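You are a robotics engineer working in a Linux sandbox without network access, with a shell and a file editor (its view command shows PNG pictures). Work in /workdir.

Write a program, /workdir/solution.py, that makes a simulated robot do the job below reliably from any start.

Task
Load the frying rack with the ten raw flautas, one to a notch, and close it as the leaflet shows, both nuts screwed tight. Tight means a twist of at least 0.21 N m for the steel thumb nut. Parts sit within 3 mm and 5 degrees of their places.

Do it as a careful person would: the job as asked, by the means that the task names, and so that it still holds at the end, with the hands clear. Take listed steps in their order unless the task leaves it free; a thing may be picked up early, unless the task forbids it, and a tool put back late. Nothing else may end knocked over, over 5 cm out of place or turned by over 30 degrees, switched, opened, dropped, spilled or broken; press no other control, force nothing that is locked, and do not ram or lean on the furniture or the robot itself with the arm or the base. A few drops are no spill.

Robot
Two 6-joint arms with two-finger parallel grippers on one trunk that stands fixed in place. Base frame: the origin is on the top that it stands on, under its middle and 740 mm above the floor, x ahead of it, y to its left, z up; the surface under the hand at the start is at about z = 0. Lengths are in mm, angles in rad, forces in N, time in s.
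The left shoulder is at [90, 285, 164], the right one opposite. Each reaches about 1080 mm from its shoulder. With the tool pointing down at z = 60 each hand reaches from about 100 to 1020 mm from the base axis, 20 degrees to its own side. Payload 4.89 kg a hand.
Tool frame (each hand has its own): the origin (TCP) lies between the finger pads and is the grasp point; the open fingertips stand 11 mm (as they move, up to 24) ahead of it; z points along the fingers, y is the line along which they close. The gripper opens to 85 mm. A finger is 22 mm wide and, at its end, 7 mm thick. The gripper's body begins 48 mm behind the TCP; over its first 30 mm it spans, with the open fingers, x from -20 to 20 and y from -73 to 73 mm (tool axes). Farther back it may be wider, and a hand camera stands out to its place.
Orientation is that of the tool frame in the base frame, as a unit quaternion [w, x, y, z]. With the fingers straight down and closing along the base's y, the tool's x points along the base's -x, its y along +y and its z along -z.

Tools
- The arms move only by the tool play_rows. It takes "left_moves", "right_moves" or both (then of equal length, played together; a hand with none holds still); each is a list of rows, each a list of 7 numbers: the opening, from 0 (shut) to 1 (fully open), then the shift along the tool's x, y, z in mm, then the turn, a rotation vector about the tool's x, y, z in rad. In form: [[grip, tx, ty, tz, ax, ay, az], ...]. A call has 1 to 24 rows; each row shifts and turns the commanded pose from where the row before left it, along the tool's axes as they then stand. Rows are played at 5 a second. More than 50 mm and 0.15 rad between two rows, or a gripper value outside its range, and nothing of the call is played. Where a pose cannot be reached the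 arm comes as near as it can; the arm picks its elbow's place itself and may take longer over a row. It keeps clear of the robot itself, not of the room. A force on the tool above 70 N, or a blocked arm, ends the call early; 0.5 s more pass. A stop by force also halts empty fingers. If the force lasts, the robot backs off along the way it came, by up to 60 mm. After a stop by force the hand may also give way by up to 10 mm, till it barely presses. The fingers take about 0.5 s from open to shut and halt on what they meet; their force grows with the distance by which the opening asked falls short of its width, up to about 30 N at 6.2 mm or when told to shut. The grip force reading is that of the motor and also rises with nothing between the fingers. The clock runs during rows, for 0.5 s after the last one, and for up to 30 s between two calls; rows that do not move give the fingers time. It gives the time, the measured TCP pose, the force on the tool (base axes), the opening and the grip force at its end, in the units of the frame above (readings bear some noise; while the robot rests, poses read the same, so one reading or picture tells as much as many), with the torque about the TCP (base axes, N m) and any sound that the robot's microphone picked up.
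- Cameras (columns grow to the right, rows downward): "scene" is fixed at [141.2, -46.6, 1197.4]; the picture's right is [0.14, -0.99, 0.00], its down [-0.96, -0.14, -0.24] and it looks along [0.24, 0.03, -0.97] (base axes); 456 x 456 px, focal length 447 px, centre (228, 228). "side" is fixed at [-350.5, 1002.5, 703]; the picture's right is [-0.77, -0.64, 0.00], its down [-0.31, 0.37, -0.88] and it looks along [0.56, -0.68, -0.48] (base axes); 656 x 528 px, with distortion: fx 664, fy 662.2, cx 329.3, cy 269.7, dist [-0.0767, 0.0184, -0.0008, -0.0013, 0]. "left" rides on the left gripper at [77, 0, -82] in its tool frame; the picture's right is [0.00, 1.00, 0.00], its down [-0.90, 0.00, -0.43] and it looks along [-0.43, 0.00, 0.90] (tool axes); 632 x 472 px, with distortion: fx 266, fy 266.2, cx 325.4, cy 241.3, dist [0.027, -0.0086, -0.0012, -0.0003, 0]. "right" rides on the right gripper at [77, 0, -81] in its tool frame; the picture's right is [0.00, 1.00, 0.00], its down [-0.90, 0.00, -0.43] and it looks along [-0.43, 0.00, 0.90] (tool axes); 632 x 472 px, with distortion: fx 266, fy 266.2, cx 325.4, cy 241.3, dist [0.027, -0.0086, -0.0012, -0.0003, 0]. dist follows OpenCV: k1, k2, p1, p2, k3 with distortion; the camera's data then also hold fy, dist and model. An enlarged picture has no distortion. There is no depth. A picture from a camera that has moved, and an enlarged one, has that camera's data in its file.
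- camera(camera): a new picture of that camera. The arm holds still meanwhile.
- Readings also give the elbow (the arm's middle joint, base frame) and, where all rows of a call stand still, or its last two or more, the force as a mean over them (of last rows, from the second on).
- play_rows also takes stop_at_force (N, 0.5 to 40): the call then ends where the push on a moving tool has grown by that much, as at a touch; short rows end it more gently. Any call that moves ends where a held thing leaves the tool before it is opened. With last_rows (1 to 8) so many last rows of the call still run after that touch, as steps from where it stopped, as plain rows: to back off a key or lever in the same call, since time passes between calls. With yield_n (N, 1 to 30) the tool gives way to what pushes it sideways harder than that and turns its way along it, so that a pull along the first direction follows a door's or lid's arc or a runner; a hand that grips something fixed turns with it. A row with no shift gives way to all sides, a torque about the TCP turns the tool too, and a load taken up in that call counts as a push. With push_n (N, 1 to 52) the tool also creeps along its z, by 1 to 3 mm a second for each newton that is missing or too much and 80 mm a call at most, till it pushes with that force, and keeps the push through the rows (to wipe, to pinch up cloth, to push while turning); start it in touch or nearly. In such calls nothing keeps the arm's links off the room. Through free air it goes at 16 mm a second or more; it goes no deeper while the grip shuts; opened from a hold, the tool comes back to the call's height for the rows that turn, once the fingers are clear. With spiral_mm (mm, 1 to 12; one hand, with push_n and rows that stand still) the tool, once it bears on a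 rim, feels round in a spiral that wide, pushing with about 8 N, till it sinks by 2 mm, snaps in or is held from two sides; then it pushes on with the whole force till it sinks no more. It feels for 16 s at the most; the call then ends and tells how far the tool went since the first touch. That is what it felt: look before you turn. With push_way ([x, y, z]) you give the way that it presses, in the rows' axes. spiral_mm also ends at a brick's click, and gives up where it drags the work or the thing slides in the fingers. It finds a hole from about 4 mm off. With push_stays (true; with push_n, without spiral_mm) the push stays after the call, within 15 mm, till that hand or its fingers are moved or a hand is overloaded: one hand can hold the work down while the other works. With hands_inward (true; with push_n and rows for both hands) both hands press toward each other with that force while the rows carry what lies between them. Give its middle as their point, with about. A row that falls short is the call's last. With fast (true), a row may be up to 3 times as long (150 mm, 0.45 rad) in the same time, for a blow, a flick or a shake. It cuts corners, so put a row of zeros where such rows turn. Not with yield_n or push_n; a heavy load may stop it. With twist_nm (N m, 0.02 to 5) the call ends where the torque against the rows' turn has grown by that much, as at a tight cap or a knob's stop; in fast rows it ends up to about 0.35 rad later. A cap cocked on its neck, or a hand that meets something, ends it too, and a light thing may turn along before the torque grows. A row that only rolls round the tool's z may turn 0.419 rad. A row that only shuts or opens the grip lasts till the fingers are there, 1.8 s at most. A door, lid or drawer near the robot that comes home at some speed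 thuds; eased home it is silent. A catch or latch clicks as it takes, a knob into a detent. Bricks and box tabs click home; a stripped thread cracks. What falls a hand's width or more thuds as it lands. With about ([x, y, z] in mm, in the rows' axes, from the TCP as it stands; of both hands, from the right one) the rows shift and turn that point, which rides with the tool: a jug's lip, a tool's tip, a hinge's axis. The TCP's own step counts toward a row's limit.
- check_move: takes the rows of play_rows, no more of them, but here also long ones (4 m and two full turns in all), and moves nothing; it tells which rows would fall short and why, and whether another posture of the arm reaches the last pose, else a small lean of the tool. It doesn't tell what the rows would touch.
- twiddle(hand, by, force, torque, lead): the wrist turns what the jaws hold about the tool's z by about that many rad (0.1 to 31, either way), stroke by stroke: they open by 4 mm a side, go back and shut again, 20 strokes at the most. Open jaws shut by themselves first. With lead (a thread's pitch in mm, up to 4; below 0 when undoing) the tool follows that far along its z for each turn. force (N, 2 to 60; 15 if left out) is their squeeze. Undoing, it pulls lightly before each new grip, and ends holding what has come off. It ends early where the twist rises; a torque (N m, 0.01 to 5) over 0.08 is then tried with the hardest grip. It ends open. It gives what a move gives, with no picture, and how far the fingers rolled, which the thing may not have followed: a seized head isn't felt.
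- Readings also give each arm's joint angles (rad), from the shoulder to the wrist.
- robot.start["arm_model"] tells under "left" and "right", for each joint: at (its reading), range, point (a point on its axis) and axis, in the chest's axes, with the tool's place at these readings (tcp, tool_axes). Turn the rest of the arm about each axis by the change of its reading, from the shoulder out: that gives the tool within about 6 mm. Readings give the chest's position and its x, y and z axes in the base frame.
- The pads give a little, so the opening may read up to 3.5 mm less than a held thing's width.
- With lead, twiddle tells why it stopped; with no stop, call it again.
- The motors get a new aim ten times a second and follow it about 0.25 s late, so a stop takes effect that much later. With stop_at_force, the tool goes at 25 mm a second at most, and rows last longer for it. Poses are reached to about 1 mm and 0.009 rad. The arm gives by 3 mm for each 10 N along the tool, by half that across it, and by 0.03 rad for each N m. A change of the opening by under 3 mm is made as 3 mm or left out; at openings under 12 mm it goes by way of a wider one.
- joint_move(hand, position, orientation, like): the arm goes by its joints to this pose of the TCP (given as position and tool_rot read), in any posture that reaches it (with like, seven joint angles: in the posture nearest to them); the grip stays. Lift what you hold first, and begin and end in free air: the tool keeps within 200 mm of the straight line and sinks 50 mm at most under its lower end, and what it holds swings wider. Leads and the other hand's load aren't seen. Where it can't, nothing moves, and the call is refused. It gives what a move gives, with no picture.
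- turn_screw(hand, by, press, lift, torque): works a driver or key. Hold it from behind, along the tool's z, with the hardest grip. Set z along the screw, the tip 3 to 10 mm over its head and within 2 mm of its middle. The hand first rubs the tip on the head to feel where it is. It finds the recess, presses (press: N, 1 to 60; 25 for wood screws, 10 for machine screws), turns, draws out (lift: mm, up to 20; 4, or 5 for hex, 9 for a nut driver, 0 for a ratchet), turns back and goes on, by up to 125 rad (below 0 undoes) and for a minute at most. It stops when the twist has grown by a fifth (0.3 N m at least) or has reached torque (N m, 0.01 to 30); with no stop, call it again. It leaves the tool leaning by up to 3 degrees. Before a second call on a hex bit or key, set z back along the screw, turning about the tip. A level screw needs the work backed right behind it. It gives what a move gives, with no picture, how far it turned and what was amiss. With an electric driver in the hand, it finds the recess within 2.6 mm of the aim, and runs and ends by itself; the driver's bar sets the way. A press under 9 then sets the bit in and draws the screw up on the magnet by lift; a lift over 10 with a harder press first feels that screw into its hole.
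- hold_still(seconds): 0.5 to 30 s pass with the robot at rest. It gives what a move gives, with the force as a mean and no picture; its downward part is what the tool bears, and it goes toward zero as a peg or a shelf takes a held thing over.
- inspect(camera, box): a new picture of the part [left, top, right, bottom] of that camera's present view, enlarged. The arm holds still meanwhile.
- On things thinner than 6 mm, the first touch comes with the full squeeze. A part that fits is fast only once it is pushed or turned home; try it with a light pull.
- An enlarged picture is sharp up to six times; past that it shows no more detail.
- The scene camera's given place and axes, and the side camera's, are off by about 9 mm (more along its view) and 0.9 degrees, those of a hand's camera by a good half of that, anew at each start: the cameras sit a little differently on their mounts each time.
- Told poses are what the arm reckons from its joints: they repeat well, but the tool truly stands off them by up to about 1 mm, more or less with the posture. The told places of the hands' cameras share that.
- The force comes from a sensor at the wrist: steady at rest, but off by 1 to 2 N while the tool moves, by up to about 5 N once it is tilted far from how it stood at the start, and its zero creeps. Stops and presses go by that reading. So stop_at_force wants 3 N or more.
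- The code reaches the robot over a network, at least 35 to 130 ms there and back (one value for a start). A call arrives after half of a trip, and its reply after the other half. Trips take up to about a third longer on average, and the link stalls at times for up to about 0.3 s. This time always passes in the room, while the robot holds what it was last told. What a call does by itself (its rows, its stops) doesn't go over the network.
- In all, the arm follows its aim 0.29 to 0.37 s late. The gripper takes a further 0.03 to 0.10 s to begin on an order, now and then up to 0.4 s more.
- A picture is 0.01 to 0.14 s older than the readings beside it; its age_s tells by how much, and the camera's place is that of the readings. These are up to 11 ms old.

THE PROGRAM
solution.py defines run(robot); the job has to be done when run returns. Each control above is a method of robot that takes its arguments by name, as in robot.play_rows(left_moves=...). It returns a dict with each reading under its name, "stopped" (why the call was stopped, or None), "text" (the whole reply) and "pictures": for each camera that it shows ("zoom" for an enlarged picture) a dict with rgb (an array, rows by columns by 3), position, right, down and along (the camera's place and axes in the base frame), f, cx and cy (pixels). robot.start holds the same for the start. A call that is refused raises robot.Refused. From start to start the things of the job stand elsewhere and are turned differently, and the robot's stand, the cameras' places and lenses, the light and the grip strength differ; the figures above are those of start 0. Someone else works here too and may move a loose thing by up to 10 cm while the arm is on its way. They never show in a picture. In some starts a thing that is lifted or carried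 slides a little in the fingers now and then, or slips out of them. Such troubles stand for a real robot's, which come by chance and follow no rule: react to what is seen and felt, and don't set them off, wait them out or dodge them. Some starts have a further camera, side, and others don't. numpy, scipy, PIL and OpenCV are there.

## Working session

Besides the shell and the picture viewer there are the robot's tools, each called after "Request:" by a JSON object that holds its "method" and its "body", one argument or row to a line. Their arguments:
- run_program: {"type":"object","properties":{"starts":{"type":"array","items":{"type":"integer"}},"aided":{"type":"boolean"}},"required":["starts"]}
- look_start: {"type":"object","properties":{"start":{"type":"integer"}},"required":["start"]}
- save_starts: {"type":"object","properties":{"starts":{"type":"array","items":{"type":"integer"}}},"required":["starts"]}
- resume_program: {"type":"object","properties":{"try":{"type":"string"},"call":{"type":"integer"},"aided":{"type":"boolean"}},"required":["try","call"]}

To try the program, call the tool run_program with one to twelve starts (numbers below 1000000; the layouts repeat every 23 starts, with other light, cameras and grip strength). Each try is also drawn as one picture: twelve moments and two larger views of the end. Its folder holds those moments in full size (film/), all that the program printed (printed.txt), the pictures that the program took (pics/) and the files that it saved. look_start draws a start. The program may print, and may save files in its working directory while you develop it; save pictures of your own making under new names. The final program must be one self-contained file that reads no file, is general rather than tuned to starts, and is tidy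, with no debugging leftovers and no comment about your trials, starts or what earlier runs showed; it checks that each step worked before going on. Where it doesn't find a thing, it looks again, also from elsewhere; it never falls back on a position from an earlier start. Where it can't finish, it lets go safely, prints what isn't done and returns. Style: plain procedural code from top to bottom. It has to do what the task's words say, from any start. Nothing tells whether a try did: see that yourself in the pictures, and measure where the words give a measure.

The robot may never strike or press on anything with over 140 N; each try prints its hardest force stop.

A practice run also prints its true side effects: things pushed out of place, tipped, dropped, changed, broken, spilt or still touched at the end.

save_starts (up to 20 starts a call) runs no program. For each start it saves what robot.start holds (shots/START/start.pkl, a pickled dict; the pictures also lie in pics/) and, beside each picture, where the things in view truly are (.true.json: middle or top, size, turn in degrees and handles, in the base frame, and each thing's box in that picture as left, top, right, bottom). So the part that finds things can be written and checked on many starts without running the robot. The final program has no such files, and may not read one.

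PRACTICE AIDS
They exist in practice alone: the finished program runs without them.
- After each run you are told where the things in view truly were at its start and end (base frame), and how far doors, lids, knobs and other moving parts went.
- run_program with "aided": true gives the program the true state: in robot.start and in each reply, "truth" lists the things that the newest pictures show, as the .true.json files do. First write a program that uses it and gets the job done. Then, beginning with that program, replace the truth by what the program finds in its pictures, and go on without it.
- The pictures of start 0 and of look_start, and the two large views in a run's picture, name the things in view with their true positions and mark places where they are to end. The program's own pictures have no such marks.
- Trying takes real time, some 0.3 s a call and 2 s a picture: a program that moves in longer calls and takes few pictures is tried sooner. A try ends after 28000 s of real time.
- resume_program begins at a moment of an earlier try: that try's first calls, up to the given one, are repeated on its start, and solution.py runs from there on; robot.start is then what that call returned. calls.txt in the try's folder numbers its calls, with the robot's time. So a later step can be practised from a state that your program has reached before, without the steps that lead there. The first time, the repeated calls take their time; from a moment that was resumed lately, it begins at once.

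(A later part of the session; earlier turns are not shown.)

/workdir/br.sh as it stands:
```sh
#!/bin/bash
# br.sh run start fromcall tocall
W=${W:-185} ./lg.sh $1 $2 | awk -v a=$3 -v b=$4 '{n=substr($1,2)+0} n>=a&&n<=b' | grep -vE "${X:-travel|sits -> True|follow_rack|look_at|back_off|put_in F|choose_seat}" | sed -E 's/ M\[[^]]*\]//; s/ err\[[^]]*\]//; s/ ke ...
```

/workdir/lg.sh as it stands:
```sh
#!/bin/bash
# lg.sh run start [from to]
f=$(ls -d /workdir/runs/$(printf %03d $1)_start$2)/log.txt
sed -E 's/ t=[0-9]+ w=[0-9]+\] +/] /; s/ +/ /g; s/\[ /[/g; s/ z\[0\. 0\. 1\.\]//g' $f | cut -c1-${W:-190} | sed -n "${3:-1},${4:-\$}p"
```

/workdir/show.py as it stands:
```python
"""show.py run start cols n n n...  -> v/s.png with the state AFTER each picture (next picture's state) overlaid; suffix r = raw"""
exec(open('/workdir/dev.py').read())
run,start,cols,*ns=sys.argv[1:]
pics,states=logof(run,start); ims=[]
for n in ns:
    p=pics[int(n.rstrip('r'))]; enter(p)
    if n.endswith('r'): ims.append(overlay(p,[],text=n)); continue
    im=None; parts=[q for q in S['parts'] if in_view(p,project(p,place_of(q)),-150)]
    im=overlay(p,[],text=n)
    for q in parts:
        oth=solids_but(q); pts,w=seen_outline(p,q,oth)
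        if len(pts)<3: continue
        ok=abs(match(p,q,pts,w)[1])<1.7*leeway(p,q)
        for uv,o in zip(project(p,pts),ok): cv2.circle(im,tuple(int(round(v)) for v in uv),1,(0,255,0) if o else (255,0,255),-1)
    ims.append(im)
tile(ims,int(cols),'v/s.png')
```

View /workdir/v/s.png

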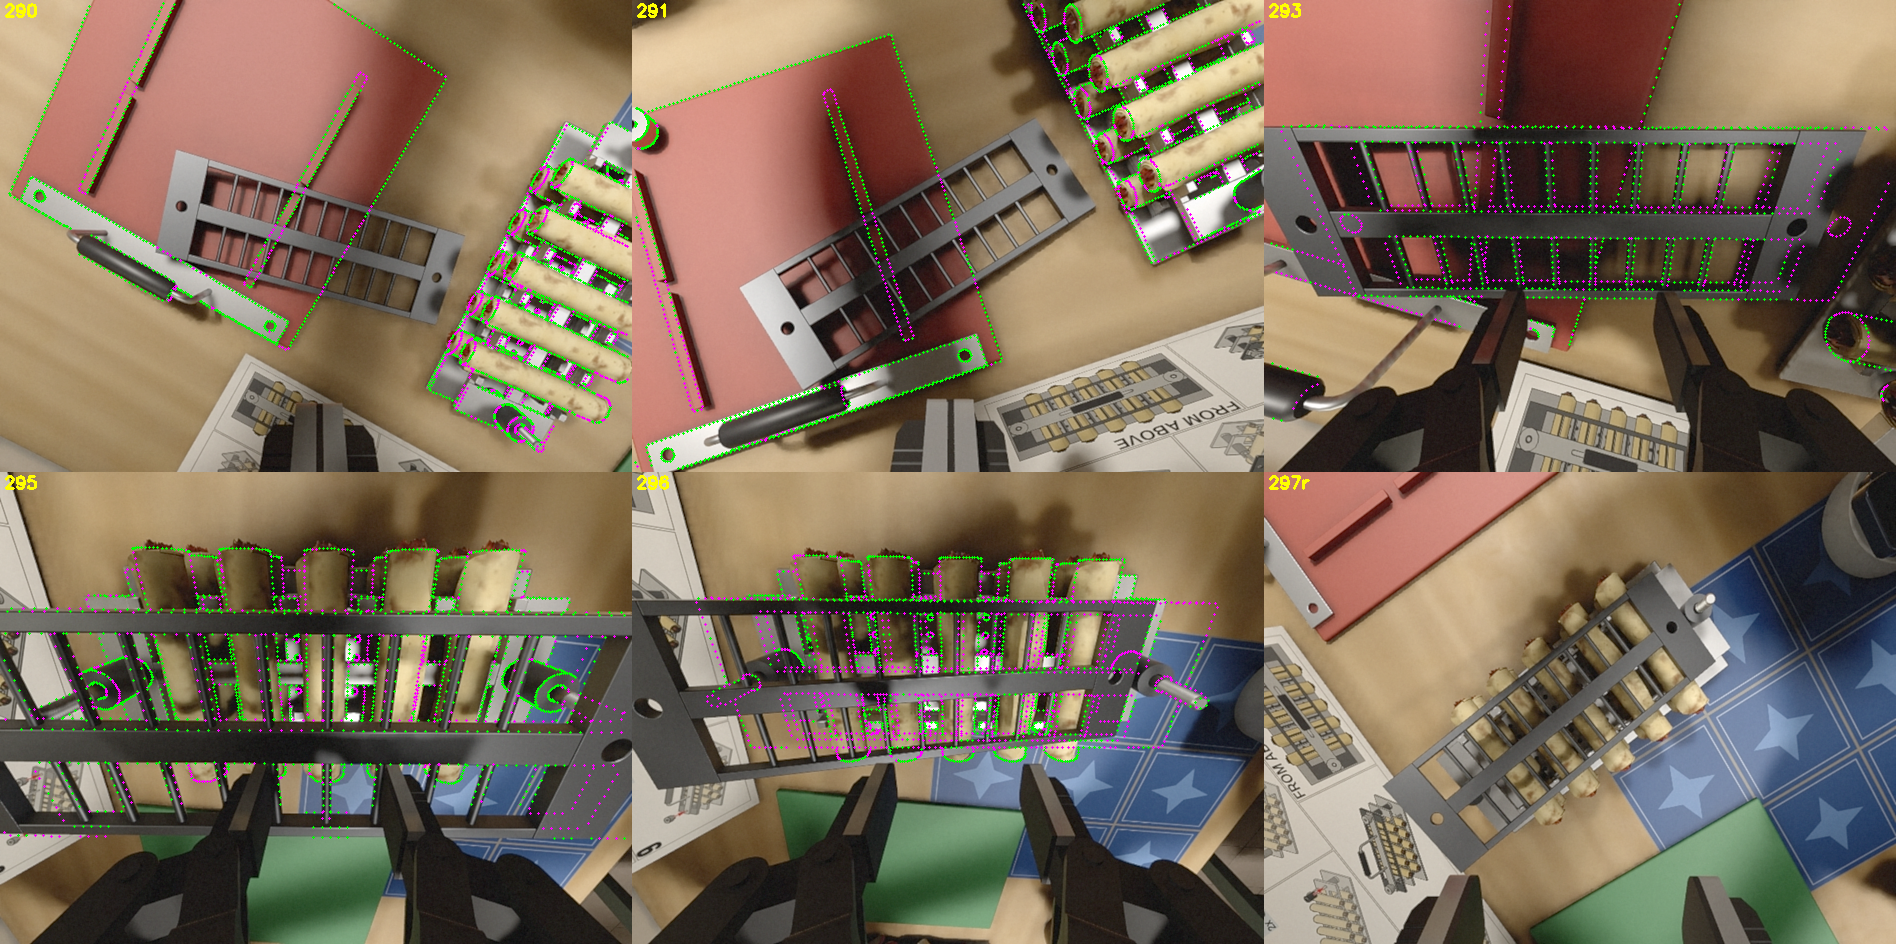

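```bash
cd /workdir && W=190 X="travel|back_off|choose_seat|follow_rack" ./br.sh 26 147 262 330 | grep -v set_opening | head -40;  echo ......; W=190 X="travel|back_off|choose_seat|follow_rack" ./br.sh 26 147 330 1830 | grep -E "True|choose|FILL|DROP|forget" | head -30
```

```text
[262] feel -> False at [232.9 -511.3 47.8] F[-0.5 -0.4 -0.4] w38.4 g0.0
[265] put_in F[-122. 0. 28.5] 16
[267] DROP spacer[382.1 -247.4 156.7] yaw4.9 z[-0.01 0. 1. ] L0.93 share 0.95
[268] SOUND heard thud
[270] put_in raised Setback the spacer left the fingers
[270] forget spacer[382.1 -247.4 156.5] yaw4.9 z[-0.01 0. 1. ] L0.93
[272] ==== FILL spacer [-122. 0. 28.5]
[276] look_at -> pic55 [382.09 -247.38 0. ]
[276] candidates -> spacer 0: [385. -273. 10.]0.56 [554. -282. 11.]0.51 [344. -370. 36.]0.48 [504. -383. 27.]0.48 [392. -274. 11.]0.45 [447. -190. 38.]0.43 [401. -402. 26.]0.42 [552. -312. 1
[280] look_at -> pic56 [384.86 -273.4 10.44]
[280] candidates -> spacer 0: 
[280] note spacer[384.9 -273.4 10.4] yaw82.4 z[0.13 0.99 0. ] L0.56 -> False ['spacer[327. -299.4 25.7] yaw0.0 z[-0. 0.03 1. ] L0.06', 'spacer[321.7 -270.8 15.9] yaw-0.0 L0.03']
[280] look_at -> None [553.78 -281.58 11.07]
[284] look_at -> pic57 [343.52 -369.52 35.54]
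[284] candidates -> spacer 0: [342. -352. 27.]0.51
[284] note spacer[343.5 -369.5 35.5] yaw-178.2 z[1. 0.03 -0.05] L0.48 -> False ['spacer[366.2 -294. 25.8] yaw0.0 z[0.01 0.05 1. ] L0.09', 'spacer[347.3 -297.4 24.8] yaw-0.0 z[-0.04 -0.02 1. 
[284] candidates -> spacer 55: [385. -273. 10.]0.57 [337. -364. 32.]0.53 [336. -375. 20.]0.53 [506. -384. 24.]0.47 [392. -274. 11.]0.45 [355. -100. 46.]0.43
[288] look_at -> pic58 [384.88 -273.45 10.31]
[288] candidates -> spacer 55: 
[288] note spacer[384.9 -273.5 10.3] yaw82.5 z[0.13 0.99 0. ] L0.57 -> False ['spacer[370.9 -263. 14.8] yaw-0.0 L0.07', 'spacer[381. -257.9 23.4] yaw-0.0 L0.08']
[292] look_at -> pic59 [337.1 -363.88 32.18]
[292] candidates -> spacer 55: [337. -366. 31.]0.57 [342. -330. 37.]0.54
[296] look_at -> pic60 [336.79 -366.28 31.41]
[296] note spacer[337.1 -363.9 32.2] yaw-179.0 z[1. 0.01 -0.06] L0.53 -> False ['spacer[336.9 -366.2 32.8] yaw-179.2 z[1. 0.01 -0.04] L0.05', 'spacer[336.7 -366.2 32.4] yaw-178.9 z[1. 0. -0.
[300] look_at -> pic61 [336.18 -374.63 20.11]
[300] candidates -> spacer 55: [342. -331. 37.]0.46
[300] note spacer[336.2 -374.6 20.1] yaw179.4 z[1. -0.01 -0.07] L0.53 -> False ['spacer[352.1 -373.6 51.2] yaw-0.0 z[0.02 -0.01 1. ] L0.10', 'spacer[352.5 -354.3 51. ] yaw0.0 z[0.01 -0.01 1.
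[304] look_at -> pic62 [480. -362.38 0. ]
[304] candidates -> spacer 0: [546. -309. 11.]0.67 [546. -309. 11.]0.67 [456. -364. 31.]0.55 [547. -301. 10.]0.46
[304] look_at -> None [545.75 -309.14 10.5 ]
[308] look_at -> pic63 [456.34 -364.35 31.38]
[308] candidates -> spacer 0: [449. -427. 21.]0.66 [448. -368. 37.]0.52
[312] look_at -> pic64 [448.87 -426.77 20.98]
[312] note spacer[456.3 -364.4 31.4] yaw179.9 z[1. -0. -0.02] L0.55 -> False ['spacer[449.2 -430.8 17.9] yaw0.0 z[1. 0. 0.01] L0.16', 'spacer[449.2 -426.7 21. ] yaw-4.8 z[1. 0. 0.03] L0.06']
[312] candidates -> spacer 55: [566. -297. 11.]0.50 [401. -415. 21.]0.48 [568. -297. 10.]0.47 [550. -304. 10.]0.47 [457. -525. 33.]0.44 [456. -387. 25.]0.41
[312] look_at -> None [566.07 -297.44 11.02]
[316] look_at -> pic65 [400.58 -414.77 20.71]
[316] candidates -> spacer 55: 
[316] note spacer[400.6 -414.8 20.7] yaw-91.0 z[-0.01 1. -0.09] L0.48 -> False ['spacer[353.7 -374.7 48.9] yaw0.0 z[0.05 -0.04 1. ] L0.13', 'spacer[450.1 -452.6 25.1] yaw-0.0 z[0.01 0.01 1. 
[316] look_at -> None [549.52 -303.84 9.83]
......
[1036] choose_grip -> right [spacer[187.6 -222.2 14.5] yaw0.0 L0.93, T[194.4 -220.4 40.2] yaw0.26 lean[-0.08 0.29], 22]
[1039] refit -> True [pic240] spacer[187.2 -222.5 13.8] yaw0.0 L0.98
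[1041] refit -> True [pic240, pic241] spacer[187.3 -222.5 14.8] yaw0.2 L0.92
[1049] look_in_hand -> True pic242 [0.54 0.04 26.75] rot[299. -0. -954.]
[1051] look_in_hand -> True pic243 [0.47 0.04 26.79] rot[298. -1. -954.]
[1061] ==== FILL spacer [122. 0. 28.5]
[1062] sits -> True spacer L0.81 [0.06 -0.33 -0.94]
[1062] ==== FILL spacer [122. 0. 28.5]
[1792] choose_grip -> right [spacer[231.2 -279.5 14.2] yaw0.0 L0.94, T[234.8 -273.4 39.9] yaw1.05 lean[-0.26 0.15], 22]
[1795] refit -> True [pic422] spacer[230.9 -279.7 13.9] yaw0.0 L0.98
[1797] refit -> True [pic422, pic423] spacer[230.8 -279.6 13.6] yaw0.0 L0.97
[1804] DROP spacer[307.4 -166. 157.5] yaw51.6 z[-0.01 -0.01 1. ] L0.97 share 0.32
[1807] forget spacer[307.4 -166.1 157.5] yaw51.6 z[-0.01 -0.01 1. ] L0.97
[1809] ==== FILL spacer [122. 0. 28.5]
[1817] note spacer[307.7 -166.1 14.6] yaw0.0 L0.94 -> True ['spacer[307.6 -165.9 15. ] yaw0.1 L0.91', 'spacer[307.6 -165.9 15. ] yaw0.1 L0.91']
```

```bash
cd /workdir && python3 show.py 26 147 2 55r 56r 58r 62r
```

```text
(no output)
```

View /workdir/v/s.png

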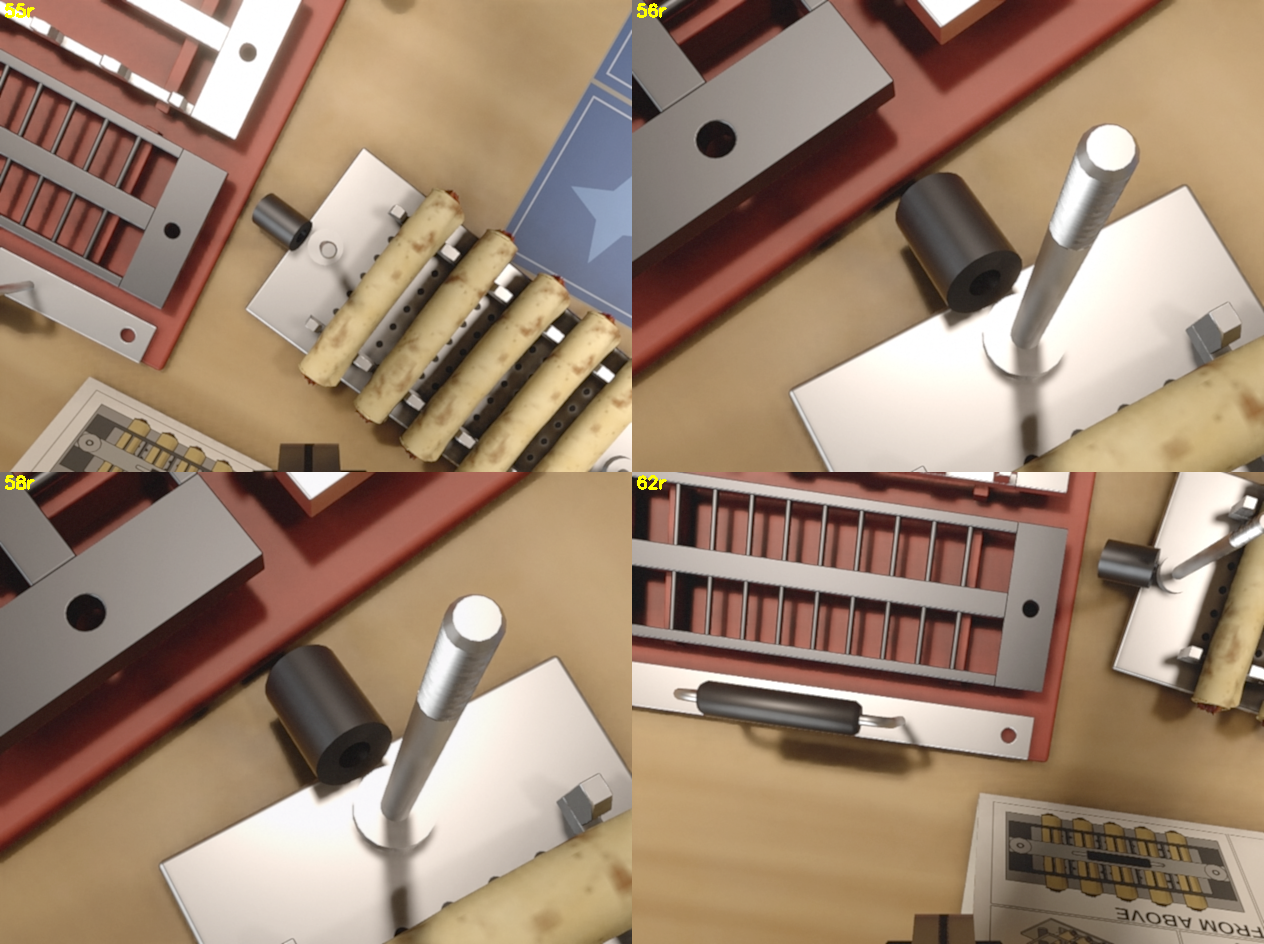

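```bash
cd /workdir && for d in runs/01[5-9]_* runs/02[0-5]_*; do [ -f $d/log.txt ] || continue; grep -q DROP $d/log.txt && continue; n=$(grep -c "FILL" $d/log.txt); echo "== $d fills $n"; sed -E 's/ t=[0-9]+ w=[0-9]+\] +/] /; s/ +/ /g; s/\[ /[/g; s/ z\[0\. 0\. 1\.\]//g' $d/log.txt | awk '/forget/{print; want=1; next} want&&/choose_grip/{print "      " $0; want=0}' | cut -c1-130 | head -12; done 2>&1 | head -150
```

```text
== runs/015_start0 fills 2
[445] forget spacer[186.4 -356.5 15.8] yaw-2.3 z[1. -0.04 0. ] L0.71
[445] forget nut[239. -473.4 22.1] yaw-0.0 L0.80
[445] forget nut[202.6 -420.6 21.7] yaw0.0 L0.69
[445] forget tray[324.8 -345.6 0.9] yaw0.1 z[-0. -0. 1.] L0.70
      [453] choose_grip -> right [spacer[185.9 -356.6 9.3] yaw-2.1 z[1. -0.04 0. ] L0.86, T[200.6 -357.2 24.2] yaw-0.04 lean[0.03 
== runs/016_start0 fills 2
[531] forget handle[500.9 -397.9 12.1] yaw88.1 z[-0.01 -0. 1. ] L0.56
      [536] choose_grip -> right [handle[500.2 -400.6 7.2] yaw88.1 L0.68, T[500.2 -400.6 93.2] yaw-1.60 lean[-0. 0.]]
== runs/017_start0 fills 1
== runs/018_start0 fills 2
== runs/019_start0 fills 0
== runs/020_start116 fills 22
[25] forget grid[419.8 -387.2 17.6] yaw90.0 L0.56
[25] forget grid[419.7 -304.4 19.1] yaw90.0 L0.56
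[31] forget nut[237.7 -414.4 22.5] yaw-0.0 L0.79
[34] forget spacer[194.4 -345. 9.6] yaw-2.2 z[1. -0.04 0. ] L0.77
      [57] choose_grip -> left [flauta[295.3 393.3 20.6] yaw-1.2 z[0. -0. 1.] L0.75, T[321.4 392.8 39.5] yaw-0.02 lean[0.01 0.26]]
== runs/020_start127 fills 17
[26] forget grid[413.3 -293.1 16.8] yaw91.4 L0.58
[26] forget grid[411.2 -210.5 18. ] yaw91.4 L0.56
      [58] choose_grip -> left [flauta[292.2 476.2 20.1] yaw0.8 z[-0. -0. 1.] L0.85, T[318.3 476.5 39. ] yaw0.01 lean[-0. 0.26]]
[180] forget spacer[224.1 60.9 169.7] yaw5.6 L0.93
[184] forget spacer[320. -66.5 14.5] yaw0.0 L0.96
      [185] choose_grip -> right [spacer[319.6 -66.6 14.6] yaw0.0 L0.96, T[319.6 -66.6 41.4] yaw0.52 lean[0. -0.]]
== runs/021_start115 fills 49
[591] forget nut[315.2 -319.6 183.8] yaw45.0 z[-0. -0. 1.] L0.91
      [599] choose_grip -> right [nut[389.7 -343.2 13.1] yaw-0.1 z[-0. -0. -1.] L0.78, T[379.6 -333.1 34.8] yaw-0.79 lean[-0.47 -0
[608] forget nut[371.8 -326.1 57.6] yaw-0.3 z[0. -0. -1.] L0.89
      [628] choose_grip -> right [nut[367.7 -46.6 87.6] yaw120.7 z[-0.51 0.86 0.07] L0.58, T[375.8 -46.4 110.2] yaw0.54 lean[-0.15
[633] forget nut[367. -44.7 84.8] yaw120.3 z[-0.53 0.85 0.06] L0.64
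      [641] choose_grip -> right [nut[373.1 -54.2 91.3] yaw-58.3 z[0.52 -0.85 0.02] L0.56, T[377.1 -47.1 114.1] yaw0.55 lean[-0.16
[644] forget nut[373.1 -54.2 91.3] yaw-58.3 z[0.52 -0.85 0.02] L0.56
[655] forget nut[275. -22.5 42. ] yaw126.8 z[-0.58 0.81 0.01] L0.66
      [655] choose_grip raised Setback no hand can get at a nut
[1194] forget nut[268.8 16.6 46.2] yaw122.1 z[-0.52 0.85 0.07] L0.62
      [1194] choose_grip raised Setback no hand can get at a nut
== runs/021_start121 fills 51
[504] forget spacer[100.6 -294.3 56.2] yaw-0.0 z[-0.01 0. 1. ] L0.93
      [512] choose_grip -> right [spacer[114. -274.3 10.4] yaw57.4 z[0.54 0.84 0. ] L0.77, T[122. -261.9 25.5] yaw1.00 lean[-0.76 
== runs/021_start128 fills 50
[255] forget flauta[285.1 231.3 19.4] yaw178.2 z[0. -0. 1.] L0.90
      [263] choose_grip -> left [flauta[287.8 278.6 21.4] yaw178.1 z[0. -0. 1.] L0.76, T[313.9 277.7 40.3] yaw-0.03 lean[0.01 0.26
[458] forget flauta[353.7 197.8 151.2] yaw171.0 z[-0.01 0.01 1. ] L0.88
      [466] choose_grip -> left [flauta[377. 220.3 20.2] yaw178.5 z[-0. 0. 1.] L0.85, T[403. 219.6 39.1] yaw-0.03 lean[0.01 0.26],
[556] forget spacer[202.1 -408.1 61.1] yaw-0.1 z[-0. 0.01 1. ] L0.93
[583] forget spacer[191.2 -437.1 9.9] yaw83.0 z[0.12 0.99 0. ] L0.83
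      [583] choose_grip raised Setback no hand can get at a spacer
[630] forget spacer[191.6 -436.9 9.9] yaw83.3 z[0.12 0.99 0. ] L0.88
      [630] choose_grip raised Setback no hand can get at a spacer
[656] forget spacer[191.3 -437.1 9.1] yaw83.0 z[0.12 0.99 0. ] L0.83
      [656] choose_grip raised Setback no hand can get at a spacer
[682] forget spacer[191.1 -436.9 9.5] yaw83.0 z[0.12 0.99 0. ] L0.82
== runs/021_start131 fills 45
[433] forget spacer[442. -313.1 20.1] yaw0.5 z[1. 0.01 0. ] L0.57
      [441] choose_grip -> right [spacer[452.7 -272.8 22.1] yaw-0.3 z[1. -0.01 0. ] L0.57, T[441.7 -272.8 41.9] yaw-0.01 lean[-0. 
[444] forget spacer[452.7 -272.8 22.1] yaw-0.3 z[1. -0.01 0. ] L0.57
      [455] choose_grip -> right [spacer[451.1 -351.2 38.4] yaw19.2 z[1. -0.01 0.01] L0.65, T[451.1 -351.2 57.2] yaw-0.01 lean[-0.
[460] forget spacer[449.7 -352.4 28.5] yaw0.2 z[0.96 -0.02 0.27] L0.70
      [468] choose_grip -> right [spacer[450.3 -313.7 38.2] yaw174.9 z[1. -0. -0.08] L0.78, T[450.3 -313.7 57. ] yaw-0.00 lean[-0.
[473] forget spacer[447.2 -313.3 38.9] yaw1.1 z[0.96 -0.01 0.27] L0.77
      [484] choose_grip -> right [spacer[450.6 -392.9 35.8] yaw-0.9 z[1. -0.01 0.01] L0.61, T[450.6 -392.9 54.6] yaw-0.01 lean[-0.
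[487] forget spacer[450.6 -392.9 35.8] yaw-0.9 z[1. -0.01 0.01] L0.61
[590] forget spacer[140.8 -378.2 13.9] yaw0.0 L0.91
[590] forget spacer[452.4 -331. 10.6] yaw-0.2 z[1. -0. 0.] L0.55
      [590] choose_grip raised Setback no hand can get at a spacer
== runs/022_start121 fills 0
== runs/023_start121 fills 0
== runs/024_start106 fills 39
== runs/024_start127 fills 41
[70] forget spacer[232.9 -45. 14.5] yaw0.0 L0.95
      [78] choose_grip -> right [spacer[320.1 -65.9 14.4] yaw0.0 L0.94, T[320.1 -65.9 41.2] yaw0.52 lean[0. -0.], 22]
[114] forget spacer[403.1 30.2 170. ] yaw35.7 z[0. 0.01 1. ] L0.93
      [122] choose_grip -> right [spacer[291.6 2.4 14.4] yaw0.0 L0.92, T[291.6 2.4 41.2] yaw0.79 lean[0. -0.], 22]
[584] forget nut[139. -144.7 65.5] yaw-67.4 z[-0.7 -0.71 -0. ] L0.67
      [593] choose_grip -> right [nut[116.1 -162.4 6.7] yaw0.0 z[0. -0. -1.] L0.69, T[131.9 -171.5 26.3] yaw-0.52 lean[0.45 0.78],
[656] forget nut[214.5 5.8 63.8] yaw157.3 z[0.71 0.7 -0. ] L0.86
      [665] choose_grip -> right [nut[230.6 -10.6 12.3] yaw44.1 z[0.72 0.69 0. ] L0.64, T[230.6 -10.6 30.6] yaw0.77 lean[0. -0.], 
== runs/024_start128 fills 33
[570] forget nut[165.1 -170.2 24.2] yaw107.6 z[-0.71 -0.71 0. ] L0.81
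      [582] choose_grip -> right [nut[147.8 -153. 13.8] yaw-134.9 z[-0.71 -0.71 0. ] L0.72, T[147.8 -153. 32.1] yaw0.79 lean[0. -0
== runs/024_start98 fills 25
[497] forget nut[139.8 -171.2 65.6] yaw45.0 z[0. -0. 1.] L0.85
      [506] choose_grip -> right [nut[139.2 -172.2 12.1] yaw-0.2 z[0.01 0.1 0.99] L0.76, T[139.2 -172.2 32.3] yaw0.00 lean[0. -0.]
== runs/025_start144 fills 47
[186] forget spacer[189.3 -61. 66.9] yaw44.9 z[0. -0. 1.] L0.95
      [195] choose_grip -> right [spacer[386.1 -77.3 14.9] yaw0.0 L0.93, T[386.1 -77.3 41.7] yaw1.31 lean[0. -0.], 22]
== runs/025_start150 fills 46
[76] forget flauta[303.2 289.6 69.7] yaw0.5 z[0.01 0. 1. ] L0.89
      [85] choose_grip -> left [flauta[291.6 382.6 20.1] yaw0.5 z[-0. -0. 1.] L0.88, T[317.6 382.8 39. ] yaw0.01 lean[-0. 0.26], 2
[200] forget spacer[232.5 -45.2 13.7] yaw0.0 L0.96
      [208] choose_grip -> right [spacer[208.9 -235.2 23. ] yaw-0.1 z[-0. -0.01 1. ] L0.92, T[208.9 -235.2 49.8] yaw0.26 lean[0. -
[318] forget flauta[448.2 427. 149.1] yaw-1.0 z[-0.01 0. 1. ] L0.84
      [327] choose_grip -> left [flauta[440.7 384.4 18.5] yaw0.4 L0.78, T[414.6 384.2 37.4] yaw-3.13 lean[0. -0.26], 23.20]
[506] forget handle[485.2 -250.5 58.6] yaw91.3 z[-0.01 -0. 1. ] L0.58
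      [515] choose_grip -> right [handle[484.8 -250.7 7.5] yaw90.9 L0.82, T[484.8 -250.7 93.5] yaw1.59 lean[0. 0.], 18]
[607] forget nut[224.5 -10. 47.1] yaw16.6 z[-0. -1. 0.] L0.76
      [616] choose_grip -> right [nut[196.9 41. 7. ] yaw0.2 z[0. -0. -1.] L0.76, T[196.9 26.7 28.6] yaw1.57 lean[0.66 -0. ], 27]
== runs/025_start151 fills 48
== runs/025_start152 fills 57
[233] forget flauta[284.4 420.8 69.9] yaw2.1 z[0.01 0. 1. ] L0.71
      [242] choose_grip -> left [flauta[275.5 374.5 18.7] yaw2.1 L0.88, T[301.6 375.5 37.6] yaw0.04 lean[-0.01 0.26], 23.20]
[446] forget flauta[434.8 336.6 76.5] yaw1.4 z[0. 0.01 1. ] L0.67
      [455] choose_grip -> left [flauta[422.8 426.6 19.7] yaw1.9 L0.79, T[448.9 427.4 38.6] yaw0.03 lean[-0.01 0.26], 23.20]
```

```bash
cd /workdir && W=170 X="travel|back_off|follow_rack|look_at|set_opening|rub" ./br.sh 26 147 3108 3300 | grep -v "feel -> False" | head -70; W=170 X="travel|back_off|follow_rack|look_at|rub" ./br.sh 26 147 3390 3560 | grep -v "feel -> False" | grep -v FILL | head -50
```

```text
[3108] DROP tier[318.8 -429.4 142. ] yaw100.9 z[-0.01 0. 1. ] L0.77 share 0.06
[3109] SOUND heard thud
[3111] put_in raised Setback the tier left the fingers
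[3111] forget tier[318.8 -429.4 142. ] yaw100.9 z[-0.01 0. 1. ] L0.77
[3113] ==== FILL tier [0. 0. 43.5]
[3117] candidates -> tier 20: [320. -429. 22.]0.64 [420. -444. 19.]0.61 [420. -417. 20.]0.40 [420. -416. 21.]0.40 [325. -457. 21.]0.38 [327. -469. 21.]0.36
[3121] note tier[319.7 -429.2 22.2] yaw100.9 L0.64 -> True ['tier[319.5 -429.2 21.4] yaw100.9 L0.56', 'tier[320. -428.9 21.7] yaw100.9 z[-0.09 0.01 1. ] L0.72']
[3127] choose_grip -> left None
[3127] drag tier[320. -428.9 21.7] yaw100.9 z[-0.09 0.01 1. ] L0.72
[3127] forget tier[320. -428.9 21.7] yaw100.9 z[-0.09 0.01 1. ] L0.72
[3135] ==== FILL tier [0. 0. 43.5]
[3139] candidates -> tier 20: [320. -429. 22.]0.64 [320. -429. 22.]0.64 [421. -444. 19.]0.61 [325. -458. 21.]0.36 [314. -401. 21.]0.35
[3143] note tier[319.7 -429.1 22.3] yaw100.9 L0.64 -> True ['tier[319.5 -429.2 21.2] yaw100.9 L0.57', 'tier[320. -428.9 21.7] yaw100.9 z[-0.09 0.01 1. ] L0.72']
[3149] choose_grip -> left None
[3149] drag tier[320. -428.9 21.7] yaw100.9 z[-0.09 0.01 1. ] L0.72
[3149] forget tier[320. -428.9 21.7] yaw100.9 z[-0.09 0.01 1. ] L0.72
[3157] ==== FILL tier [0. 0. 43.5]
[3161] candidates -> tier 20: [320. -429. 22.]0.65 [421. -444. 19.]0.61 [420. -416. 20.]0.40 [325. -457. 21.]0.38 [325. -457. 21.]0.38 [327. -468. 21.]0.36
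[3165] note tier[319.7 -429.1 22.1] yaw100.9 L0.65 -> True ['tier[319.5 -429.2 21.5] yaw100.9 L0.58', 'tier[320. -428.8 21.8] yaw100.9 z[-0.09 0.01 1. ] L0.71']
[3167] choose_grip -> right [tier[320. -428.8 21.8] yaw100.9 z[-0.09 0.01 1. ] L0.71, T[323.3 -458.1 47.9] yaw-1.38 lean[-0.01 -0.09], 14]
[3170] refit -> True [pic727] tier[320.3 -429. 21.1] yaw100.9 z[-0.1 0.01 0.99] L0.78
[3172] refit -> True [pic727, pic728] tier[320. -429. 21.3] yaw100.9 z[-0.09 0.01 1. ] L0.60
[3177] choose_seat -> [F[0. 0. 43.5], 0]
[3177] put_in F[0. 0. 43.5] 0
[3181] look_in_hand -> True pic729 [30.74 0.07 26.52] rot[19. -2. -1000.]
[3183] look_in_hand -> True pic730 [30.77 0.05 26.5 ] rot[22. -3. -1000.]
[3190] feel -> True at [409.1 -87.9 87.2] F[-1.2 0.6 -3.6] w14.1 g40.3
[3193] feel -> True at [409.7 -88.2 69.9] F[-1.1 0.4 -4.6] w14.1 g40.4
[3193] slide_down -> height 0.5
[3195] ==== FILL flauta [-81. 0. 63.5]
[3196] sits -> True tier L0.73 [0.29 0.07 -0.07]
[3196] ==== FILL flauta [-81. 0. 63.5]
[3200] choose_grip -> left [flauta[287.4 134.6 20.9] yaw0.2 L0.85, T[313.4 134.7 39.7] yaw0.00 lean[-0. 0.26], 23.20]
[3203] refit -> True [pic732] flauta[286.8 133.6 19.8] yaw0.0 L0.90
[3205] refit -> True [pic732, pic733] flauta[287. 133.5 19.5] yaw0.0 L0.88
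[3210] choose_seat -> [F[-81. 0. 63.5], 0]
[3210] put_in F[-81. 0. 63.5] 0
[3213] look_in_hand -> True pic734 [20.26 0.04 25.66] rot[257. 0. -966.]
[3215] look_in_hand -> True pic735 [20.1 0.07 25.62] rot[257. 0. -966.]
[3219] ==== FILL flauta [-40.5 0. 63.5]
[3220] sits -> True flauta L0.79 [-0.67 1.37 -0.59]
[3220] ==== FILL flauta [-40.5 0. 63.5]
[3222] choose_grip -> left [flauta[436. 134.2 19.5] yaw0.0 L0.82, T[462.1 134.2 38.4] yaw0.00 lean[-0. 0.26], 23.20]
[3225] refit -> True [pic737] flauta[436.9 133.4 18.6] yaw-0.1 z[0. -0. 1.] L0.90
[3227] refit -> True [pic737, pic738] flauta[437. 133.4 18.6] yaw-0.0 z[0.01 0. 1. ] L0.81
[3232] choose_seat -> [F[-40.5 0. 63.5], 0]
[3232] put_in F[-40.5 0. 63.5] 0
[3235] look_in_hand -> True pic739 [21.55 0.04 25.27] rot[257. 0. -966.]
[3237] look_in_hand -> True pic740 [21.43 0.08 25.24] rot[257. 0. -966.]
[3241] ==== FILL flauta [0. 0. 63.5]
[3242] sits -> True flauta L0.79 [-0.06 1.35 0.11]
[3242] sits -> True flauta L0.86 [0.31 0.93 -0.6 ]
[3242] ==== FILL flauta [0. 0. 63.5]
[3244] choose_grip -> left [flauta[436.6 180.3 18.2] yaw-0.1 z[0. -0. 1.] L0.77, T[462.7 180.2 37. ] yaw-0.00 lean[0. 0.26], 23.20]
[3247] refit -> True [pic742] flauta[437. 180.6 18.3] yaw0.1 L0.90
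[3249] refit -> True [pic742, pic743] flauta[437. 180.4 18.4] yaw0.1 L0.82
[3254] choose_seat -> [F[0. 0. 63.5], 0]
[3254] put_in F[0. 0. 63.5] 0
[3257] look_in_hand -> True pic744 [19.67 0.02 25.55] rot[257. 0. -966.]
[3259] look_in_hand -> True pic745 [19.63 0.05 25.54] rot[257. 0. -966.]
[3263] ==== FILL flauta [40.5 0. 63.5]
[3264] sits -> True flauta L0.74 [-0.29 1.05 -0.34]
[3264] sits -> True flauta L0.65 [0.65 0.67 -0.09]
[3264] sits -> True flauta L0.89 [-0.64 0.32 -0.56]
[3264] ==== FILL flauta [40.5 0. 63.5]
[3266] choose_grip -> left [flauta[435.8 87.6 19.8] yaw0.0 L0.82, T[490.9 87.6 40.4] yaw0.00 lean[-0. 0.], 23.20]
[3269] refit -> True [pic747] flauta[437. 86.7 19.1] yaw0.0 z[0.01 0. 1. ] L0.86
[3271] refit -> True [pic747, pic748] flauta[437. 86.7 19.3] yaw-0.0 z[0.01 0. 1. ] L0.70
[3275] choose_seat -> None
[3275] set_down
[3390] look_in_hand -> True pic767 [55.31 0.07 20.8 ] rot[-0. -0. -1000.]
[3395] feel -> True at [492.4 86.4 39.1] F[-0.1 -0.7 -1.8] w23.5 g4.0
[3396] set_opening -> 28.2 None at [492.4 86.5 39. ] F[-0.3 -0.9 -2. ] w27.9 g0.1
[3398] set_opening -> 37.2 None at [493.1 86. 99.1] F[-0.7 -0.3 -2.3] w36.8 g0.0
[3399] choose_grip -> left [flauta[436.8 86.5 19.1] yaw-0.0 z[0.02 0. 1. ] L0.64, T[492.1 86.6 38.9] yaw-0.00 lean[-0. 0.02], 23.20]
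[3402] refit -> True [pic768] flauta[436.8 86.8 19.2] yaw-0.1 z[0.02 0. 1. ] L0.88
[3404] refit -> True [pic768, pic769] flauta[436.9 86.8 19.5] yaw-0.2 z[0.02 0. 1. ] L0.73
[3407] STOP stopped in row 2 (left hand): the held thing left the tool; the commanded pose is now the measured one [491.7 86.5 38.4] [-0.7 -0.6 -2.1]
[3407] set_opening -> 21.7 None at [491.7 86.5 38.4] F[-0.7 -0.6 -2.1] w22.5 g1.5
[3408] set_opening -> 37.2 None at [491.7 86.5 38.4] F[-0.5 -0.4 -2.3] w36.8 g0.0
[3411] choose_grip -> left [flauta[436.9 86.8 19.5] yaw-0.2 z[0.02 0. 1. ] L0.73, T[492.3 86.6 39. ] yaw-0.00 lean[-0. 0.02], 23.20]
[3414] refit -> True [pic770] flauta[436.9 86.6 17.5] yaw0.5 z[0.02 0. 1. ] L0.84
[3416] refit -> True [pic770, pic771] flauta[436.8 86.5 16.9] yaw0.5 z[0.02 0. 1. ] L0.66
[3419] set_opening -> 21.7 None at [491.9 86.4 37.1] F[-0.2 -0.4 -1.8] w22.5 g0.4
[3420] set_opening -> 37.2 None at [491.9 86.4 37.1] F[-0.3 -0.4 -1.9] w37.2 g0.1
[3423] choose_grip -> left [flauta[436.8 86.5 16.9] yaw0.5 z[0.02 0. 1. ] L0.66, T[492.2 87. 36.5] yaw0.01 lean[-0. 0.02], 23.20]
[3426] refit -> True [pic772] flauta[436.5 86.5 16.9] yaw0.5 z[0.02 0. 1. ] L0.84
[3428] refit -> True [pic772, pic773] flauta[436.5 86.6 16.9] yaw0.5 z[0.02 0. 1. ] L0.76
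[3431] set_opening -> 21.7 None at [491.9 86. 37.5] F[-0.5 -0.2 -1.7] w22.5 g0.5
[3432] set_opening -> 37.2 None at [491.9 86. 37.4] F[-0.5 -0.2 -2. ] w37.2 g0.1
[3435] choose_grip -> left [flauta[406.4 49.9 20.1] yaw-0.0 z[-0. 0. 1.] L0.77, T[351.4 50. 40.7] yaw3.14 lean[-0. -0.], 23.20]
[3439] refit -> False [pic774] flauta[406.4 49.9 20.1] yaw-0.0 z[-0. 0. 1.] L0.77
[3439] forget flauta[406.4 49.9 20.1] yaw-0.0 z[-0. 0. 1.] L0.77
[3445] candidates -> flauta 8: [360. -13. 59.]0.65 [360. -13. 60.]0.65 [360. -13. 61.]0.64 [409. 43. 21.]0.52 [409. 35. 19.]0.50 [263. -148. 20.]0.49 [402. 43. 21.]0.45
[3449] note flauta[359.9 -12.7 58.6] yaw91.3 z[0.01 0.1 0.99] L0.65 -> False ['flauta[360.5 -12.8 61.6] yaw91.3 z[0.01 0.1 0.99] L0.09', 'flauta[360.3 -13. 61. ] yaw90.8 
[3453] candidates -> flauta 8: [371. -18. 63.]0.69 [371. -18. 63.]0.68 [370. -17. 62.]0.65 [370. -17. 63.]0.60 [516. 118. 20.]0.50 [417. 41. 19.]0.47 [485. -11. 62.]0.43 
[3457] note flauta[409.4 43.2 20.6] yaw0.2 L0.52 -> False ['flauta[369. -17.8 59.1] yaw89.8 z[0. 0.01 1. ] L0.13', 'flauta[369.2 -17.7 58.3] yaw88.7 z[0. -0.01 1. ] L0.12
[3461] candidates -> flauta 8: [336. -109. 85.]0.63 [336. -109. 89.]0.59 [336. -96. 86.]0.58 [336. -110. 87.]0.58 [336. -109. 85.]0.57 [335. -131. 88.]0.54 [340. -133. 85
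[3465] note flauta[262.5 -148.2 19.6] yaw-0.1 z[0.01 -0. 1. ] L0.49 -> False ['flauta[335.9 -109.7 89.2] yaw89.8 z[0. -0.04 1. ] L0.28', 'flauta[335.9 -109.7 89.1] yaw89.
[3465] candidates -> flauta 45: [360. -13. 59.]0.65 [360. -13. 61.]0.65 [361. -77. 87.]0.63 [359. -13. 53.]0.57 [409. 43. 20.]0.52 [410. 43. 22.]0.52 [262. -148. 21.]0.49
[3469] note flauta[360. -12.5 58.9] yaw91.2 z[0.01 0.09 0.99] L0.65 -> False ['flauta[360.2 -13.5 59.6] yaw91.4 z[0.01 0.09 1. ] L0.13', 'flauta[359.7 -13.8 57.2] yaw91.9
[3473] note flauta[360.8 -76.7 87. ] yaw80.3 z[0.01 0.13 0.99] L0.63 -> False ['flauta[360.4 -76.4 86.9] yaw80.2 z[0.01 0.14 0.99] L0.29', 'flauta[359.6 -77.4 83.2] yaw79
[3477] candidates -> flauta 45: [373. -18. 70.]0.62 [373. -18. 69.]0.58 [373. -18. 70.]0.57 [418. 41. 22.]0.47 [419. 41. 24.]0.46 [415. 42. 17.]0.46 [400. -41. 64.]0.44 [
[3481] note flauta[409.4 43.2 20.5] yaw0.2 L0.52 -> False ['flauta[369.7 -17.5 61.6] yaw90.6 z[0. 0.03 1. ] L0.10', 'flauta[370.1 -17.8 62.7] yaw91.0 z[0.01 0.04 1. ] L0.
[3487] candidates -> flauta 8: [364. -66. 88.]0.53 [363. -60. 84.]0.52 [570. -273. 22.]0.50 [459. -278. 19.]0.49 [363. -50. 85.]0.45
[3491] candidates -> flauta 8: [355. -23. 45.]0.58 [358. -80. 86.]0.50 [422. -84. 96.]0.46 [435. -98. 64.]0.42 [358. -28. 76.]0.41 [427. -60. 90.]0.38 [414. -99. 46.]0.38
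[3491] note flauta[363.7 -66.2 88.1] yaw90.1 z[0. 0.06 1. ] L0.53 -> False ['flauta[321.9 46.3 20. ] yaw88.6 z[-0. -0. 1.] L0.00', 'flauta[293.2 41. 18.8] yaw0.2 z[-0. -0
[3495] candidates -> flauta 8: [456. -193. 83.]0.50 [541. -262. 25.]0.42 [541. -264. 22.]0.42 [453. -212. 85.]0.40 [542. -265. 19.]0.40 [542. -265. 20.]0.40 [477. -358. 3
[3495] note flauta[459.2 -277.6 19.3] yaw-0.5 z[0. -0. 1.] L0.49 -> False ['flauta[381.9 -214.7 46.4] yaw175.6 z[0.1 -0.02 0.99] L0.36', 'flauta[393.4 -223.9 66.6] yaw169
[3495] candidates -> flauta 45: [460. -278. 19.]0.49 [459. -278. 20.]0.49 [540. -264. 20.]0.41
[3498] candidates -> flauta 45: [578. -323. 20.]0.50 [462. -278. 19.]0.48 [457. -275. 31.]0.47 [453. -192. 87.]0.45 [541. -264. 22.]0.44 [475. -277. 24.]0.43 [456. -193. 
[3498] note flauta[459.5 -277.6 18.8] yaw-0.5 z[0. -0. 1.] L0.49 -> False ['flauta[390.6 -239.5 76.7] yaw171.5 z[0.1 -0.02 0.99] L0.04', 'flauta[366.9 -265.8 20.7] yaw171
[3504] candidates -> flauta 8: [288. 275. 19.]0.72 [410. 50. 21.]0.50 [403. 50. 21.]0.47
[3508] note flauta[287.5 274.9 19.5] yaw0.1 L0.72 -> True ['flauta[287.1 274.8 18.7] yaw0.1 z[0.01 0. 1. ] L0.72', 'flauta[287.1 274.8 18.7] yaw0.1 z[0.02 0. 1. ] L0.72']
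[3509] choose_grip -> left [flauta[287.1 274.8 18.7] yaw0.1 z[0.01 0. 1. ] L0.72, T[313.3 274.9 37.4] yaw0.00 lean[-0. 0.27], 23.20]
[3512] refit -> True [pic791] flauta[287.3 274.6 19. ] yaw0.1 z[0.01 0. 1. ] L0.88
[3514] refit -> True [pic791, pic792] flauta[287.3 274.4 19. ] yaw0.1 z[0.01 0. 1. ] L0.83
[3517] set_opening -> 21.7 None at [313.7 275.4 37.7] F[0.3 0.2 -2.2] w23.5 g7.0
[3519] choose_seat -> [F[40.5 0. 63.5], 0]
[3519] put_in F[40.5 0. 63.5] 0
```

```bash
cd /workdir && python3 show.py 26 147 3 725 726 731 747 773 775
```

```text
(no output)
```

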